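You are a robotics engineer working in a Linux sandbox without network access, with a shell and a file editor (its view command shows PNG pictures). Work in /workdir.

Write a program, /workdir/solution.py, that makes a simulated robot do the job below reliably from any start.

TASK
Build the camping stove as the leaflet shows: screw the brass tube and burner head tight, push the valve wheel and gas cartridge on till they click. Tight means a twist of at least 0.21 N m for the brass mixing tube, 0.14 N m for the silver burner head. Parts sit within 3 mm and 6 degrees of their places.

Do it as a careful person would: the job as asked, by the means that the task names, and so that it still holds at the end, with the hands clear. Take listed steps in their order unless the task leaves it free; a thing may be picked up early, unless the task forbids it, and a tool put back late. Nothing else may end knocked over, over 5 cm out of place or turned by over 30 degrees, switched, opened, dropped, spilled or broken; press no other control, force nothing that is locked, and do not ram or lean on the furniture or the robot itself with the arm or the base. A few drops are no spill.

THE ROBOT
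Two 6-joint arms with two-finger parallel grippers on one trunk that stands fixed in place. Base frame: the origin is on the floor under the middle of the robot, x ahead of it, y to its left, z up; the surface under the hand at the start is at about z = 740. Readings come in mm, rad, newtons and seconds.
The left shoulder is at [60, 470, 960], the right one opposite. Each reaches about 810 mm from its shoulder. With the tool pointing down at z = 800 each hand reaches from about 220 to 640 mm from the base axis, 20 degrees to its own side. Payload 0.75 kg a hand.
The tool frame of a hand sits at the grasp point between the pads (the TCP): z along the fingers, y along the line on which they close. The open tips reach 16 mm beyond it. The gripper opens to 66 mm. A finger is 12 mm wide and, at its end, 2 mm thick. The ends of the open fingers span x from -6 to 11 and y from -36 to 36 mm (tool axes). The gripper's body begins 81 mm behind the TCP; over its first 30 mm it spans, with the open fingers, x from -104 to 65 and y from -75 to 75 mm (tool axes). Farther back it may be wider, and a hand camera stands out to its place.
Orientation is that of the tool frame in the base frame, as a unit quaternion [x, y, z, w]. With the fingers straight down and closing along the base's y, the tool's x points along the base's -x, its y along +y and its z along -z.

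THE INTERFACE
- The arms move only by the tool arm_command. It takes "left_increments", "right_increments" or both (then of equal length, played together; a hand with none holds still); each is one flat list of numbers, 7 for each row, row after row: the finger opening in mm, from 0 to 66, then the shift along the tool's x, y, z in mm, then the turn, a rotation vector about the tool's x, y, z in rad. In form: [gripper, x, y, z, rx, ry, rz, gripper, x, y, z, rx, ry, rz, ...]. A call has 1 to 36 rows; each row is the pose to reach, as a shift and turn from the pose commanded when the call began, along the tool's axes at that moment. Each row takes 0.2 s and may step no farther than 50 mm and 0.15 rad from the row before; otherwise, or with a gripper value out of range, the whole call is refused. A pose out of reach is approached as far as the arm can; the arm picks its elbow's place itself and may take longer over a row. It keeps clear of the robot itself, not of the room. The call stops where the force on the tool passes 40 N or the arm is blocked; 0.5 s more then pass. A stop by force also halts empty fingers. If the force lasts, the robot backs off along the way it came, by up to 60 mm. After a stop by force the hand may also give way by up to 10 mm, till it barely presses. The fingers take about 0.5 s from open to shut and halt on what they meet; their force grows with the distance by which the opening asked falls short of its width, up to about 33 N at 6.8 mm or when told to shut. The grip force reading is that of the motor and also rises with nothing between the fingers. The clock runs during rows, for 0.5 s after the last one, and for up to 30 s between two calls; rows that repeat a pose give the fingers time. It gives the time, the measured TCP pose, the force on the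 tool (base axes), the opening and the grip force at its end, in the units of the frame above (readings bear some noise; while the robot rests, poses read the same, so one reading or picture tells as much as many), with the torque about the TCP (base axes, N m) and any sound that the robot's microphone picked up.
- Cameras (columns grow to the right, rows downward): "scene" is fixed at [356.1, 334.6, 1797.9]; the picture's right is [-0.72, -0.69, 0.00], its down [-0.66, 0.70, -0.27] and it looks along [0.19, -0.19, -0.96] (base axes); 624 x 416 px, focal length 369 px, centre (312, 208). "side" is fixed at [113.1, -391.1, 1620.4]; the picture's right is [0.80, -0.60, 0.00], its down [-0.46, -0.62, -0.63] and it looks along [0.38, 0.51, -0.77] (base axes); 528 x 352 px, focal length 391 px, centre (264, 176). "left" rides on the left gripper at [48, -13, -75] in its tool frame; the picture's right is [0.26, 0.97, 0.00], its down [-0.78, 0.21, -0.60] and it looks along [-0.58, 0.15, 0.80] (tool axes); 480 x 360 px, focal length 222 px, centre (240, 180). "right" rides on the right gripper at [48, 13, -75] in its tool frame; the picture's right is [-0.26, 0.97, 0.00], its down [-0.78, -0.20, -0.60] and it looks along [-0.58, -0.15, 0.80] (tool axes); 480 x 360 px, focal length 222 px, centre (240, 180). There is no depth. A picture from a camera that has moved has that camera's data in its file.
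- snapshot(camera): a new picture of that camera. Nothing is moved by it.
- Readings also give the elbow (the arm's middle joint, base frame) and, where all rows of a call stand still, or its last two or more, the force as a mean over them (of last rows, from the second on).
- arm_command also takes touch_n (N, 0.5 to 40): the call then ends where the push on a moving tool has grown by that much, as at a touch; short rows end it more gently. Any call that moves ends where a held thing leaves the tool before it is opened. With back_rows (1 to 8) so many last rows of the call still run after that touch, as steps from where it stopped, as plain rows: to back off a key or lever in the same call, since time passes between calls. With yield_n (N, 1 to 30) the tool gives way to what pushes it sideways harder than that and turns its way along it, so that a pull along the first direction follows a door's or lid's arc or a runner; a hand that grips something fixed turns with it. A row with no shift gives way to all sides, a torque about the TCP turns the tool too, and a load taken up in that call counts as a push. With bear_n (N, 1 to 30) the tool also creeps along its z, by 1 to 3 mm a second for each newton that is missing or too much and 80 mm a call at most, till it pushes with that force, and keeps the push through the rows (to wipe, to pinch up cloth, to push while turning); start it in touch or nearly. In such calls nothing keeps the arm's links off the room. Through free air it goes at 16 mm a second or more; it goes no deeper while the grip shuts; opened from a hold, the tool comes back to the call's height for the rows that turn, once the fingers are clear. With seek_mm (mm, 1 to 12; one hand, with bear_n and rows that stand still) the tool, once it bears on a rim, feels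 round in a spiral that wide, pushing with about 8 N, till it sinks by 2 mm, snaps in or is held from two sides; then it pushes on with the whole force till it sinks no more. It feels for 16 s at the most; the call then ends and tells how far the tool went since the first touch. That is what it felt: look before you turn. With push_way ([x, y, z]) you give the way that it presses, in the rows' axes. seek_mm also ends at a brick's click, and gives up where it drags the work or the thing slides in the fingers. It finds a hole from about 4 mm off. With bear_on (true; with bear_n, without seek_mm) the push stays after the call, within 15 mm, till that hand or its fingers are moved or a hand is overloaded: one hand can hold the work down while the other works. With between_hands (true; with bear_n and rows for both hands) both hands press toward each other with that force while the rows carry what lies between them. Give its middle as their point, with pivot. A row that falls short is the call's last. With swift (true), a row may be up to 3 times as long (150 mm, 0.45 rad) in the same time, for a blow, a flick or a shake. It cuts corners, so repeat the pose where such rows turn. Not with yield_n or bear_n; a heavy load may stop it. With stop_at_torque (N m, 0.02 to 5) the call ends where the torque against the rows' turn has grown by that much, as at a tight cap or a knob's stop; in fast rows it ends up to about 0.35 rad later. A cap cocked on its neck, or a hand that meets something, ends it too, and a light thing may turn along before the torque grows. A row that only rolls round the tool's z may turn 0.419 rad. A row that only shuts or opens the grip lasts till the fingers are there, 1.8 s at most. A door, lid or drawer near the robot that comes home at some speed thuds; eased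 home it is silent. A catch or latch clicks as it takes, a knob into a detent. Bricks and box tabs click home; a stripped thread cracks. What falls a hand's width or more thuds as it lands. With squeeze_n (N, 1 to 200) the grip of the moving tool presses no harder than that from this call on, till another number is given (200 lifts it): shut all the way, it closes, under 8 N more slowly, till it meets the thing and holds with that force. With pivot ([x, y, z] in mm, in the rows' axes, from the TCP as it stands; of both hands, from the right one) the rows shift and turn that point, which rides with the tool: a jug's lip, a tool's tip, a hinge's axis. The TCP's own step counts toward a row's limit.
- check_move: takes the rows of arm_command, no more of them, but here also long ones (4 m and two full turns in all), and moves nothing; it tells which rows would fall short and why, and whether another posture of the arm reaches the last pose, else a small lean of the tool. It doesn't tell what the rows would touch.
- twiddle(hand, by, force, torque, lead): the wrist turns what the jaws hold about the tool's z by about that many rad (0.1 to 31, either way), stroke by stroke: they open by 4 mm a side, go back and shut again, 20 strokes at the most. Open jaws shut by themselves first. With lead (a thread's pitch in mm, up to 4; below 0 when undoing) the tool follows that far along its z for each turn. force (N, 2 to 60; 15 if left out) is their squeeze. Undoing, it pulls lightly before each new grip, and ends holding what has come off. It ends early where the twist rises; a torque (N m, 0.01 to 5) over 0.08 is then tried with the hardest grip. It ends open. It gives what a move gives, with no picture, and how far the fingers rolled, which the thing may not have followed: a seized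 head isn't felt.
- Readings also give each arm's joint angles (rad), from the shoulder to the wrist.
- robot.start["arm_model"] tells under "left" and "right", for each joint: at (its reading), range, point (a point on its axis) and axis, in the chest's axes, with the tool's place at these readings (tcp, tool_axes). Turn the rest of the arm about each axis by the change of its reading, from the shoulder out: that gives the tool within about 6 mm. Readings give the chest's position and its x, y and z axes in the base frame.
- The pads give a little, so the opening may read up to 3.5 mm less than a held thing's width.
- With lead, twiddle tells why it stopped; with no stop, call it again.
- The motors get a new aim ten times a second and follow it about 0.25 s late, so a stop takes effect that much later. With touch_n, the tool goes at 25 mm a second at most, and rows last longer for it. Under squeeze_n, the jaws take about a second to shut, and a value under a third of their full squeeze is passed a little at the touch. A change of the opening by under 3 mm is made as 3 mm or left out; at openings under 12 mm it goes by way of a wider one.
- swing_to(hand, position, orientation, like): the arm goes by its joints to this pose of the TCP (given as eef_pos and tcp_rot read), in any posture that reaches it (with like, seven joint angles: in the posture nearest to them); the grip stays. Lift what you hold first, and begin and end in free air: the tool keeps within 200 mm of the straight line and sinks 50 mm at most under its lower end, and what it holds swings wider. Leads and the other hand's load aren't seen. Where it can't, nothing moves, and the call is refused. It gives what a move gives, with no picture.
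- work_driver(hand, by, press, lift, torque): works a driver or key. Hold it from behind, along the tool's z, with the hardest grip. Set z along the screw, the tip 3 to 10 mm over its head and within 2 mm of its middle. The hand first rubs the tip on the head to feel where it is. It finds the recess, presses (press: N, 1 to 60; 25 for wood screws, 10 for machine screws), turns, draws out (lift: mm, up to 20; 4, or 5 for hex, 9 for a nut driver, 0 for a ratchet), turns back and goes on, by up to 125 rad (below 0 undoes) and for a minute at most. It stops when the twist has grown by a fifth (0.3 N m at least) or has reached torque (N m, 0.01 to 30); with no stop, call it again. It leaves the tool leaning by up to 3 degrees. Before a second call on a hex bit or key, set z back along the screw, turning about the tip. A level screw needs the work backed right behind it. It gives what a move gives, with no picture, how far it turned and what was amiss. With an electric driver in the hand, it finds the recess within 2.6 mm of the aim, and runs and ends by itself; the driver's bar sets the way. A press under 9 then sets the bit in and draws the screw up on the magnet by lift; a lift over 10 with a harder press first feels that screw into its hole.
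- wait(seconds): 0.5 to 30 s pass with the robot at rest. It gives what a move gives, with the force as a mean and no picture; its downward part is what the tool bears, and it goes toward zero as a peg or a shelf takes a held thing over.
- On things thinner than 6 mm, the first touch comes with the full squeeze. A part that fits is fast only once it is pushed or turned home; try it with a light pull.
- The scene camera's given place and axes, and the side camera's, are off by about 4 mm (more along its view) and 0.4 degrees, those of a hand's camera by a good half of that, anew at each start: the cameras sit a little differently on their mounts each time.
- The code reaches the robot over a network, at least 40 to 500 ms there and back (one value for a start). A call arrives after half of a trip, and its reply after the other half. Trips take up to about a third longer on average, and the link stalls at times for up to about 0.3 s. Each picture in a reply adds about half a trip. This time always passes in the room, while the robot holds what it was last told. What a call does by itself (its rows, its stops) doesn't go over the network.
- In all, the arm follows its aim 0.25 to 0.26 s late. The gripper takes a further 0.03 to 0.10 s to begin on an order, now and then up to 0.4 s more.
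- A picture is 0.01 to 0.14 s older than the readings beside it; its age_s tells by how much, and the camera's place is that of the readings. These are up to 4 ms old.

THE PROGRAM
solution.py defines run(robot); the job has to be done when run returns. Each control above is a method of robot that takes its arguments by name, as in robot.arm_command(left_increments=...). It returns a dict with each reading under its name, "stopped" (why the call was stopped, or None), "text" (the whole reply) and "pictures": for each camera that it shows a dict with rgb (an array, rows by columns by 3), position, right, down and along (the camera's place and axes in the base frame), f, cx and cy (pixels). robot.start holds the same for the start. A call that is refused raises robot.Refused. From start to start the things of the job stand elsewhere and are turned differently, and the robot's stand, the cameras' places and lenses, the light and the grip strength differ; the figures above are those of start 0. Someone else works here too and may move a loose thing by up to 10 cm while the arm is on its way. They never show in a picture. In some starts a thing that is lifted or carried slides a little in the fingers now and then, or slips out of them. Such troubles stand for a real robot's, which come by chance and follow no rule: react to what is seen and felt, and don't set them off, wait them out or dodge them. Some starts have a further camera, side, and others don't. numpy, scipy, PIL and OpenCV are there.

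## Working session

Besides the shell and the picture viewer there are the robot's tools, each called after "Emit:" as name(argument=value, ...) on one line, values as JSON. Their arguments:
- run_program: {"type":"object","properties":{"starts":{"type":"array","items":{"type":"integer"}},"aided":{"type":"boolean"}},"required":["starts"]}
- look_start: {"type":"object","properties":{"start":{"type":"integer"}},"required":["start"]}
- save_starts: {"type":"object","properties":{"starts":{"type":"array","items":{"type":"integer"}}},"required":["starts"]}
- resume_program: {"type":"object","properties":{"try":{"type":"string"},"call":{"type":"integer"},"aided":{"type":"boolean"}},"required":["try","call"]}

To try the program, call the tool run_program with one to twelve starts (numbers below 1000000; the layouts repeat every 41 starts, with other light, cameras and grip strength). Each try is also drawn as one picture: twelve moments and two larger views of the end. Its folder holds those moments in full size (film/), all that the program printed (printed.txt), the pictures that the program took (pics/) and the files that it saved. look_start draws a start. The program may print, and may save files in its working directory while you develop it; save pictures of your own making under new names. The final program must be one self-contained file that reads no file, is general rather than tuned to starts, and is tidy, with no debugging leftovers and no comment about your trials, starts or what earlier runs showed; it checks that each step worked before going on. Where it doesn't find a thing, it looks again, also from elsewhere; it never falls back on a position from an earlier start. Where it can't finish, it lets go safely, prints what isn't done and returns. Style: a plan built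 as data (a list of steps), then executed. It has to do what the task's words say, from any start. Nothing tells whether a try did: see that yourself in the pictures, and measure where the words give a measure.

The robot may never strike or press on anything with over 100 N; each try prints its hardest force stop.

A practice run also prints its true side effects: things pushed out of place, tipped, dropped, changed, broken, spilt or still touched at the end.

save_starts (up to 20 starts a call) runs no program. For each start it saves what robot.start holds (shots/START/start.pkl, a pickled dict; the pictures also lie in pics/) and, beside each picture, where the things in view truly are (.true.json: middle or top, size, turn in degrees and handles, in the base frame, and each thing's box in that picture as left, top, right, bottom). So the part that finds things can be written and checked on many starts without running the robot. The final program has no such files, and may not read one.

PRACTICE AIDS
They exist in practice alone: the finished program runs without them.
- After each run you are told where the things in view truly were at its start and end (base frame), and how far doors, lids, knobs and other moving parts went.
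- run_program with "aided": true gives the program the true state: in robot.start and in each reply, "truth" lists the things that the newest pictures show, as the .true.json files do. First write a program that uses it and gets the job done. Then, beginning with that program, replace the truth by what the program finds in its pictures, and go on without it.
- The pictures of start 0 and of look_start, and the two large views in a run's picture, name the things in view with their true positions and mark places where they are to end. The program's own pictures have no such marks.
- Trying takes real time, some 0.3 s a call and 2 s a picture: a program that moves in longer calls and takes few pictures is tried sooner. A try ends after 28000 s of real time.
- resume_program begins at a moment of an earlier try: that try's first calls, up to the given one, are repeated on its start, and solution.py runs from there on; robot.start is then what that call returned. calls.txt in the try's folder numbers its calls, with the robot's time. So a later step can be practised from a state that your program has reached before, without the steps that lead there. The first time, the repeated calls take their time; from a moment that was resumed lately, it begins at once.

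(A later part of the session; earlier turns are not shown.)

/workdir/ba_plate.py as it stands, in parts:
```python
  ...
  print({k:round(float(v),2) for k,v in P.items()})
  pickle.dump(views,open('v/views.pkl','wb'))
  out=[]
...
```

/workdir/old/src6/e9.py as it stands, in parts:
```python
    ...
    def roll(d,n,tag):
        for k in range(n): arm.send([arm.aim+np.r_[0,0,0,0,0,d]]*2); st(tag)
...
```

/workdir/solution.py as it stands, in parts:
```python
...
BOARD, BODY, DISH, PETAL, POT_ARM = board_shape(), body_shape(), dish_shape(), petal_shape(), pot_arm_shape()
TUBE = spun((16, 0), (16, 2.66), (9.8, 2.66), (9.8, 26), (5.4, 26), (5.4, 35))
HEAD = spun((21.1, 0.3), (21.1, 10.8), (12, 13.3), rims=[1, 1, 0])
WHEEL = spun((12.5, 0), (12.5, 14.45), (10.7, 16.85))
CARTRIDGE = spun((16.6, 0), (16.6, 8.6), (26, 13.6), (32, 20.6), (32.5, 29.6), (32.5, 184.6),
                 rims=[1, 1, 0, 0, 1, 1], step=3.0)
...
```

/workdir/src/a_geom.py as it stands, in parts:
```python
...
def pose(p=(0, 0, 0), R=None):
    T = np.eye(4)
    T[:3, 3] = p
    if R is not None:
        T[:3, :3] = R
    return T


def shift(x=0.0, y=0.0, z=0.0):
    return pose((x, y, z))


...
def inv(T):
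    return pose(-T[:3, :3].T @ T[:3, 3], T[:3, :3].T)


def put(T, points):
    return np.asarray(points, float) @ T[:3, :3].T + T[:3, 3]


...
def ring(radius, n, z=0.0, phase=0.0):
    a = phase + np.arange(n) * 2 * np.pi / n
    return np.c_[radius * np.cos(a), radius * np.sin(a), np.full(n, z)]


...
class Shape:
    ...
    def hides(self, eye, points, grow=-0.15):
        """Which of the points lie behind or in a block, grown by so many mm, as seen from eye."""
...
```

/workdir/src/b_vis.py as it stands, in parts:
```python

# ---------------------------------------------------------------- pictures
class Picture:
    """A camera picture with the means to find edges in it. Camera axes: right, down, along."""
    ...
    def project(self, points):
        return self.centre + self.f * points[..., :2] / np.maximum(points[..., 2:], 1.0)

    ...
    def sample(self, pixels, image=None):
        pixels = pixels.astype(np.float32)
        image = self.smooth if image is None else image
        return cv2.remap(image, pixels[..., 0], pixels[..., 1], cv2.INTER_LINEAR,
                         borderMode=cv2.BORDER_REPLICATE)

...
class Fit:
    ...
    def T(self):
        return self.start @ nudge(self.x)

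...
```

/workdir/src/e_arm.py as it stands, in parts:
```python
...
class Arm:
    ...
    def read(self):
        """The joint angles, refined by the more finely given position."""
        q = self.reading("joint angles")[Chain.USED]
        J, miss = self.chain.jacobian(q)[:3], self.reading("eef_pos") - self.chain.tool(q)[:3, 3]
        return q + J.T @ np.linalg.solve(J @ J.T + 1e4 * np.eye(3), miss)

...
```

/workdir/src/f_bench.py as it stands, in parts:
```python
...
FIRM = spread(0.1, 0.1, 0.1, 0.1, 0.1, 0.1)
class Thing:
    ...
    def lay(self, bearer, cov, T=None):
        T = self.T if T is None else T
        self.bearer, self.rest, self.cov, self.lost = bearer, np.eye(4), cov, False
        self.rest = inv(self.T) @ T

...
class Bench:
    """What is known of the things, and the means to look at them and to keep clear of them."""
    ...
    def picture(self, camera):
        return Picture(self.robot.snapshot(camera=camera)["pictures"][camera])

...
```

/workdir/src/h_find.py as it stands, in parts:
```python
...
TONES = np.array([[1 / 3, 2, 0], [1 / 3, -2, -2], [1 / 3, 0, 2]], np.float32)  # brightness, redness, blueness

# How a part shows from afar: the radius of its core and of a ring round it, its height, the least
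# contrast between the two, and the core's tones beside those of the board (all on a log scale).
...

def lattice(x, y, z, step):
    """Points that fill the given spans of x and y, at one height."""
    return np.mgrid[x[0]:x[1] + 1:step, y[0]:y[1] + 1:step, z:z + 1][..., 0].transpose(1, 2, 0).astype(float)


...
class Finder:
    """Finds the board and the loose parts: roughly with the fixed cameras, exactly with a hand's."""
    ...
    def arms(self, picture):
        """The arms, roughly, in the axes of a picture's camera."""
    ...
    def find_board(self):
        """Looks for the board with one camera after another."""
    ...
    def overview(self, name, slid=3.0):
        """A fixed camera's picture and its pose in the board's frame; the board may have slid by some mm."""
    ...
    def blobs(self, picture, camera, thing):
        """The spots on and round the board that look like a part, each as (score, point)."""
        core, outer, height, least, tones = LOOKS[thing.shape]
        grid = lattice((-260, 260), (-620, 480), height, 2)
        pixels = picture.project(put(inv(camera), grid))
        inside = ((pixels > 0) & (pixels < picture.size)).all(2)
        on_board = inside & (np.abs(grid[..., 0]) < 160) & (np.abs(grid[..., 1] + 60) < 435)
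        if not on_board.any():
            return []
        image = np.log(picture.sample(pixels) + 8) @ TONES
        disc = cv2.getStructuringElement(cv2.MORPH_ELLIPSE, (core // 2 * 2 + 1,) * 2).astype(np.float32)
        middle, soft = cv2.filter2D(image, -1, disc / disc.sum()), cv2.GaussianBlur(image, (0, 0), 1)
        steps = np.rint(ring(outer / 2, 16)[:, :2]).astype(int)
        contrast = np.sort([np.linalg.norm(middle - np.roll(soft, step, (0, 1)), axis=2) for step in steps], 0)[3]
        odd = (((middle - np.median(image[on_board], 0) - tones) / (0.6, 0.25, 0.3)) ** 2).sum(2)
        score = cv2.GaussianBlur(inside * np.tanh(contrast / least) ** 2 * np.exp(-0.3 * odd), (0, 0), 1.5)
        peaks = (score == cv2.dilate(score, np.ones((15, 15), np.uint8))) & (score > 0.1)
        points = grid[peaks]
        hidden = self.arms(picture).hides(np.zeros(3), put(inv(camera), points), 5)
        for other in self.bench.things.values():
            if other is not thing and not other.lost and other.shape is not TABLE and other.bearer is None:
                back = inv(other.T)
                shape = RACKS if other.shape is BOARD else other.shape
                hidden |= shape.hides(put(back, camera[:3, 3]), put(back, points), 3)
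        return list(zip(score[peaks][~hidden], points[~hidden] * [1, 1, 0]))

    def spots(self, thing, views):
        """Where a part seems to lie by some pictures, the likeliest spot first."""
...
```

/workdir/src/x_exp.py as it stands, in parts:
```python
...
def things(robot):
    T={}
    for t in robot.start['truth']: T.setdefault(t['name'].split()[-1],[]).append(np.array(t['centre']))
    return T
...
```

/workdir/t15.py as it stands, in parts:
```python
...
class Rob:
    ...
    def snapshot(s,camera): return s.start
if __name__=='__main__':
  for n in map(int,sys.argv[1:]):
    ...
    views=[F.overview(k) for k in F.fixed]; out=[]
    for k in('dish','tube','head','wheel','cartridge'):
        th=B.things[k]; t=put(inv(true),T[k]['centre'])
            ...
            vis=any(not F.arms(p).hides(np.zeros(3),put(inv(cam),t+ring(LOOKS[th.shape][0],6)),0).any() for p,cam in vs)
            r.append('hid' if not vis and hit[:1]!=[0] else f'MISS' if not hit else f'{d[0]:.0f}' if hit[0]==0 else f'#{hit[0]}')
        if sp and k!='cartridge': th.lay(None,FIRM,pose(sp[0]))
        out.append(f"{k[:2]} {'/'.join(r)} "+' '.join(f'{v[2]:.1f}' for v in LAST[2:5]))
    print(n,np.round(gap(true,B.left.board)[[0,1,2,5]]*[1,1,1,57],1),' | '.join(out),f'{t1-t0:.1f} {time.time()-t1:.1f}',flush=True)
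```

View /workdir/v/a.png

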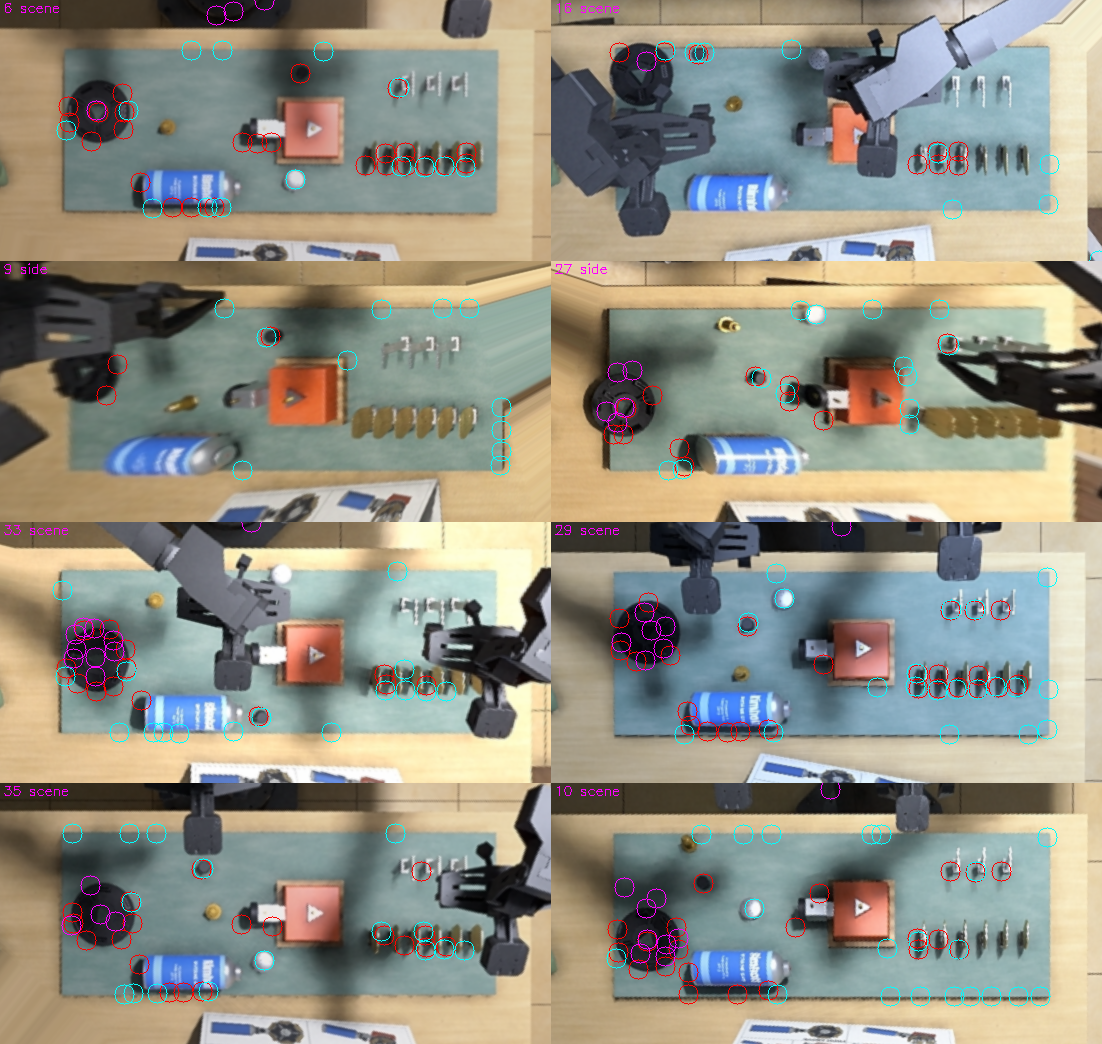

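```bash
cd /workdir; cat > t17.py <<'EOF'
exec(open('t15.py').read().split("if __name__")[0])
import os
if not os.path.exists('v/views.pkl'):
  out=[]
  for n in range(40):
    R=Rob(n); B=Bench(R); F=Finder(B); F.find_board(); T={t['name'].split()[-1]:t for t in R.T}; c=T['board']['centre']; true=shift(c[0],c[1]+60,755)
    out.append((n,{k:F.overview(k)[1] for k in F.fixed},{k:put(inv(true),T[k]['centre']) for k in('dish','tube','head','wheel','cartridge')}))
  pickle.dump(out,open('v/views.pkl','wb'))
V=pickle.load(open('v/views.pkl','rb'))
if __name__=='__main__':
  S={}
  for n,cams,tr in V:
    R=Rob(n); B=Bench(R); F=Finder(B)
    for c,C in cams.items():
        p=Picture(R.start['pictures'][c]); A=F.arms(p)
        for k,t in tr.items():
            core,outer,h,_,_=LOOKS[B.things[k].shape]; t=np.r_[t[:2],h]
            if k=='cartridge': t[1]-=20
            if A.hides(np.zeros(3),put(inv(C),t+ring(outer,8)),0).any(): continue
            f=lambda P:np.log(p.sample(p.project(put(inv(C),P))[None])[0]+8)@TONES
            g=lattice((-core,core),(-core,core),0,2).reshape(-1,3); g=g[np.linalg.norm(g,axis=1)<=core]
            S.setdefault((k,c),[]).append(np.r_[f(t+g).mean(0)-np.median(f(t+ring(outer,16)),0),f(t+g).std(0)[0]])
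  for k in sorted(S): print(k,len(S[k]),*np.percentile(S[k],[0,10,50,90,100],axis=0).T,sep=' ')
EOF
python t17.py
```

```text
Traceback (most recent call last):
  File "/workdir/t17.py", line 12, in <module>
    for n,cams,tr in V:
        ^^^^^^^^^
ValueError: too many values to unpack (expected 3)
```

```bash
cd /workdir; sed -i 's#v/views.pkl#v/views2.pkl#g' t17.py; python t17.py
```

```text
('cartridge', 'scene') 28 [-0.04 -0.01  0.02  0.09  0.14] [-0.81 -0.66 -0.56 -0.45 -0.38] [0.5  0.79 0.94 1.16 1.22] [0.1  0.11 0.13 0.15 0.15]
('cartridge', 'side') 25 [-0.02  0.05  0.11  0.15  0.19] [-0.78 -0.62 -0.41 -0.24 -0.16] [0.39 0.46 0.79 1.   1.24] [0.1  0.11 0.13 0.18 0.21]
('dish', 'scene') 23 [-1.35 -1.31 -1.06 -0.82 -0.67] [-0.27  0.11  0.26  0.3   0.31] [0.19 0.2  0.23 0.33 0.68] [0.18 0.21 0.26 0.32 0.34]
('dish', 'side') 22 [-1.53 -1.32 -0.95 -0.5  -0.1 ] [-0.27 -0.1   0.24  0.28  0.3 ] [0.17 0.21 0.23 0.52 0.59] [0.21 0.24 0.32 0.55 0.62]
('head', 'scene') 22 [0.1  0.19 0.3  0.42 0.53] [0.2  0.23 0.24 0.29 0.3 ] [-0.01  0.06  0.13  0.18  0.2 ] [0.05 0.1  0.2  0.23 0.25]
('head', 'side') 30 [-0.1  -0.05  0.26  0.48  0.8 ] [0.12 0.15 0.21 0.26 0.34] [0.01 0.05 0.15 0.18 0.28] [0.01 0.08 0.14 0.17 0.19]
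('tube', 'scene') 26 [-0.63 -0.47 -0.27 -0.01  0.07] [0.36 0.51 0.7  0.74 0.75] [-1.33 -1.3  -1.21 -1.08 -0.58] [0.09 0.11 0.21 0.29 0.35]
('tube', 'side') 29 [-0.87 -0.82 -0.64 -0.34 -0.26] [0.17 0.39 0.52 0.57 0.71] [-1.47 -1.41 -1.19 -0.84 -0.76] [0.07 0.11 0.24 0.41 0.53]
('wheel', 'scene') 28 [-0.79 -0.72 -0.5  -0.18  0.15] [0.18 0.19 0.23 0.27 0.29] [0.1  0.19 0.21 0.23 0.25] [0.02 0.02 0.03 0.05 0.08]
('wheel', 'side') 33 [-0.83 -0.7  -0.55 -0.33  0.03] [0.07 0.14 0.19 0.23 0.24] [0.14 0.16 0.18 0.21 0.22] [0.08 0.11 0.17 0.27 0.36]
```

```bash
cd /workdir; python - <<'EOF'
p='/workdir/src/h_find.py'; s=open(p).read()
a=s.index("# How a part shows"); b=s.index("def lattice")
s=s[:a]+'''# How a part shows from afar: the radius of its core and of a ring of bare board round it, its
# height, and by how much the core's tones differ from the ring's, on a log scale.
LOOKS = {
    DISH: (50, 76, 8, (-1.0, 0.25, 0.24)),
    TUBE: (10, 23, 10, (-0.45, 0.6, -1.2)),
    HEAD: (15, 28, 10, (0.3, 0.23, 0.14)),
    WHEEL: (9, 20, 12, (-0.5, 0.21, 0.19)),
    CARTRIDGE: (26, 70, 50, (0.05, -0.5, 0.85)),
    PETAL: (16, 42, 2, (-0.1, 0.6, -1.0)),
    POT_ARM: (6, 24, 2, (0.3, 0.2, 0.14)),
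}


'''+s[b:]
a=s.index("        core, outer, height, least"); b=s.index("        points = grid[peaks]")
s=s[:a]+'''        core, outer, height, tones = LOOKS[thing.shape]
        grid = lattice((-260, 260), (-620, 480), height, 2)
        pixels = picture.project(put(inv(camera), grid))
        image = np.log(picture.sample(pixels) + 8) @ TONES
        disc = cv2.getStructuringElement(cv2.MORPH_ELLIPSE, (core // 2 * 2 + 1,) * 2).astype(np.float32)
        middle, soft = cv2.filter2D(image, -1, disc / disc.sum()), cv2.GaussianBlur(image, (0, 0), 1)
        slack = np.array([0.25, 0.05, 0.05]) + 0.25 * np.abs(tones)
        score = np.mean([np.exp(-0.5 * (((middle - np.roll(soft, step, (0, 1)) - tones) / slack) ** 2).sum(2))
                         for step in np.rint(ring(outer / 2, 16)[:, :2]).astype(int)], 0)
        score = cv2.GaussianBlur(score * ((pixels > 0) & (pixels < picture.size)).all(2), (0, 0), 1 + core / 8)
        peaks = (score == cv2.dilate(score, np.ones((15, 15), np.uint8))) & (score > 0.12)
'''+s[b:]
open(p,'w').write(s)
EOF
cat > t18.py <<'EOF'
exec(open('t17.py').read().split("if __name__")[0])
for n,cams,tr in V[int(sys.argv[1])::2]:
    R=Rob(n); B=Bench(R); F=Finder(B); views=[(Picture(R.start['pictures'][c]),C) for c,C in cams.items()]; out=[]
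    for k,t in tr.items():
        th=B.things[k]; r=[]
        for vs in([views[0]],views):
            sp=F.spots(th,vs); d=[np.linalg.norm((p-t)[:2]) for p in sp]; hit=[i for i,x in enumerate(d) if x<(70 if k=='cartridge' else 16)]
            vis=any(not F.arms(p).hides(np.zeros(3),put(inv(cam),t+ring(LOOKS[th.shape][0],6)),0).any() for p,cam in vs)
            r.append('hid' if not vis and hit[:1]!=[0] else f'MISS' if not hit else f'{d[0]:.0f}' if hit[0]==0 else f'#{hit[0]}')
        if sp and k!='cartridge': th.lay(None,FIRM,pose(sp[0]))
        o=[v[2] for v in LAST[2:] if np.linalg.norm(v[:2]-LAST[2][:2])>20]
        out.append(f"{k[:2]} {'/'.join(r)} "+' '.join(f'{v:.1f}' for v in [x[2] for x in LAST[2:3]]+o[:1]))
    print(n,' | '.join(out),flush=True)
EOF
export OMP_NUM_THREADS=1; python t18.py 0 > v/o1.txt & python t18.py 1 > v/o2.txt; wait; cat v/o1.txt v/o2.txt | sort -n | cut -c1-170
```

```text
Traceback (most recent call last):
  File "/workdir/t18.py", line 1, in <module>
    exec(open('t17.py').read().split("if __name__")[0])
    ~~~~^^^^^^^^^^^^^^^^^^^^^^^^^^^^^^^^^^^^^^^^^^^^^^^
  File "<string>", line 1
    exec(open('t15.py').read().split("
                                     ^
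SyntaxError: unterminated string literal (detected at line 1)
Traceback (most recent call last):
  File "/workdir/t18.py", line 1, in <module>
    exec(open('t17.py').read().split("if __name__")[0])
    ~~~~^^^^^^^^^^^^^^^^^^^^^^^^^^^^^^^^^^^^^^^^^^^^^^^
  File "<string>", line 1
    exec(open('t15.py').read().split("
                                     ^
SyntaxError: unterminated string literal (detected at line 1)
```

```bash
cd /workdir; sed -i "1s/.*/exec(open('t15.py').read().split('if __name__')[0]); V=pickle.load(open('v\/views2.pkl','rb'))/" t18.py; export OMP_NUM_THREADS=1; python t18.py 0 > v/o1.txt & python t18.py 1 > v/o2.txt; wait; cat v/o1.txt v/o2.txt | sort -n | cut -c1-170
```

```text
0 di 8/11 1.9 0.3 | tu 2/2 2.1 0.3 | he 3/3 1.3 | wh 2/2 1.0 0.8 | ca 56/56 0.9 0.6
1 di 15/15 1.2 | tu hid/4 0.6 0.2 | he 4/4 1.7 | wh 1/1 2.0 1.2 | ca 60/#1 0.8 0.7
2 di hid/hid 0.6 | tu 3/13 1.1 0.4 | he 2/2 1.8 | wh 1/1 2.1 0.4 | ca 59/59 1.1 0.8
3 di 9/9 1.2 | tu 3/3 1.3 0.3 | he hid/3 0.8 0.5 | wh hid/2 0.9 0.8 | ca 66/66 0.8 0.8
4 di 14/14 0.9 | tu 6/6 1.5 0.3 | he hid/6 0.9 | wh hid/#1 0.8 0.7 | ca 61/61 0.8 0.8
5 di MISS/MISS 1.0 | tu hid/4 1.2 0.3 | he hid/2 1.1 0.5 | wh 2/2 1.8 0.8 | ca 69/69 0.6 0.6
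6 di 11/5 1.6 0.4 | tu 2/3 1.8 0.4 | he 4/3 1.8 | wh 2/2 1.3 0.8 | ca 60/60 0.8 0.6
7 di 8/8 1.4 0.4 | tu MISS/8 0.8 0.5 | he 8/10 1.3 0.4 | wh 6/3 1.3 0.7 | ca 24/31 0.5 0.5
8 di hid/#1 0.5 0.5 | tu 3/12 1.4 | he 2/2 1.9 0.3 | wh 1/1 1.9 0.8 | ca 52/52 0.9 0.6
9 di 8/8 0.9 | tu 4/9 1.8 0.3 | he 6/6 0.8 | wh hid/4 1.0 0.9 | ca 21/65 1.0 0.9
10 di 11/11 1.3 | tu 5/5 1.5 0.3 | he 0/0 1.2 | wh 1/1 1.1 0.6 | ca 35/35 0.8 0.5
11 di 15/11 1.2 | tu 4/6 1.6 0.3 | he 8/8 1.1 0.4 | wh 4/3 1.5 1.1 | ca 60/60 0.8 0.5
12 di 15/15 0.6 | tu 4/4 0.7 0.4 | he hid/hid  | wh 1/1 1.5 0.5 | ca 57/57 0.8 0.5
13 di 5/3 1.9 | tu hid/hid  | he 6/6 1.6 | wh 1/1 2.1 0.9 | ca 35/35 0.9 0.3
14 di 15/14 1.3 0.4 | tu 4/4 1.5 0.4 | he hid/10 0.8 0.3 | wh 1/1 2.0 0.8 | ca 63/20 1.0 0.8
15 di 8/4 1.6 | tu hid/6 0.9 0.3 | he hid/1 0.9 0.3 | wh hid/2 1.1 0.6 | ca 38/44 0.9 0.7
16 di hid/MISS 0.6 | tu 3/3 1.9 0.3 | he hid/7 0.8 | wh 4/4 1.2 0.9 | ca 44/47 1.2 0.6
17 di hid/13 0.7 | tu hid/10 0.8 0.3 | he 3/3 1.6 | wh 1/1 2.1 0.5 | ca hid/16 0.8 0.4
18 di hid/hid 0.7 | tu hid/9 1.1 0.3 | he 4/4 1.5 | wh 1/1 2.0 0.5 | ca 51/51 0.5 0.4
19 di 13/13 1.0 | tu hid/10 0.8 0.2 | he 4/4 1.8 0.3 | wh hid/2 1.0 0.5 | ca 20/42 0.8 0.6
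20 di hid/hid  | tu 0/12 1.3 0.4 | he hid/6 1.2 | wh hid/hid 0.5 0.3 | ca 20/29 0.8 0.5
21 di 8/8 1.3 | tu 3/3 1.9 0.3 | he 2/2 1.8 | wh 0/0 1.8 0.9 | ca 19/49 0.8 0.7
22 di 13/13 0.5 | tu 2/2 1.3 0.3 | he 5/6 1.5 0.3 | wh 3/3 1.3 0.7 | ca 31/31 0.7 0.3
23 di hid/10 1.1 | tu 2/2 0.7 0.3 | he 2/2 2.0 0.3 | wh 1/1 2.0 0.8 | ca 59/59 0.9 0.9
24 di 9/9 0.7 | tu 3/3 1.0 0.5 | he 5/5 1.8 | wh hid/#1 0.9 0.8 | ca 58/58 0.8 0.5
25 di 5/1 1.7 0.4 | tu 4/4 1.7 0.3 | he 1/1 1.9 0.6 | wh 1/1 1.8 0.6 | ca 16/30 0.7 0.5
26 di hid/MISS 0.7 | tu 4/4 1.3 0.2 | he 6/6 1.6 | wh hid/3 1.0 0.9 | ca 46/46 0.8 0.6
27 di 15/16 1.0 | tu MISS/5 1.0 0.3 | he hid/8 0.9 0.3 | wh 3/3 1.5 0.9 | ca 32/45 0.9 0.7
28 di 15/13 1.3 0.3 | tu 4/4 1.1 0.3 | he 4/4 1.5 0.3 | wh 2/2 1.6 0.6 | ca 41/41 0.7 0.6
29 di MISS/MISS 0.8 0.7 | tu 3/3 1.7 0.3 | he 8/8 1.1 | wh 1/1 2.0 0.3 | ca 53/53 0.7 0.6
30 di hid/MISS 0.8 | tu hid/9 0.9 0.3 | he hid/5 0.9 | wh hid/1 1.3 0.8 | ca hid/49 0.7 0.3
31 di MISS/MISS 0.6 0.3 | tu 2/2 1.3 0.4 | he 1/1 1.8 | wh hid/4 1.2 0.7 | ca 30/30 0.7 0.7
32 di MISS/MISS 0.7 | tu 4/4 1.2 0.4 | he 2/2 1.6 | wh 3/3 1.9 0.4 | ca 61/61 0.8 0.5
33 di 9/9 1.1 | tu hid/9 1.2 0.7 | he hid/7 0.5 | wh 1/1 2.0 0.5 | ca 34/34 0.6 0.5
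34 di 14/14 0.7 | tu 3/3 1.7 0.4 | he hid/9 0.9 0.5 | wh 4/4 1.9 0.9 | ca 58/23 0.7 0.7
35 di 6/6 1.7 | tu 3/3 0.8 0.3 | he 4/4 1.1 0.4 | wh 2/2 1.3 0.7 | ca 60/60 0.8 0.4
36 di MISS/MISS 0.7 | tu 4/9 1.8 0.5 | he 4/4 1.7 | wh 1/1 1.9 0.6 | ca 46/46 0.8 0.7
37 di MISS/MISS 1.3 0.4 | tu 5/5 0.6 0.3 | he 6/16 1.0 0.4 | wh 2/2 1.7 0.9 | ca #1/23 0.4 0.4
38 di hid/hid  | tu hid/6 0.5 0.4 | he hid/8 0.8 | wh 1/1 1.7 0.9 | ca 37/37 0.6 0.6
39 di 5/5 1.7 | tu hid/6 1.1 0.3 | he hid/5 1.2 0.3 | wh 2/2 2.1 0.9 | ca 68/65 1.0 0.8
```

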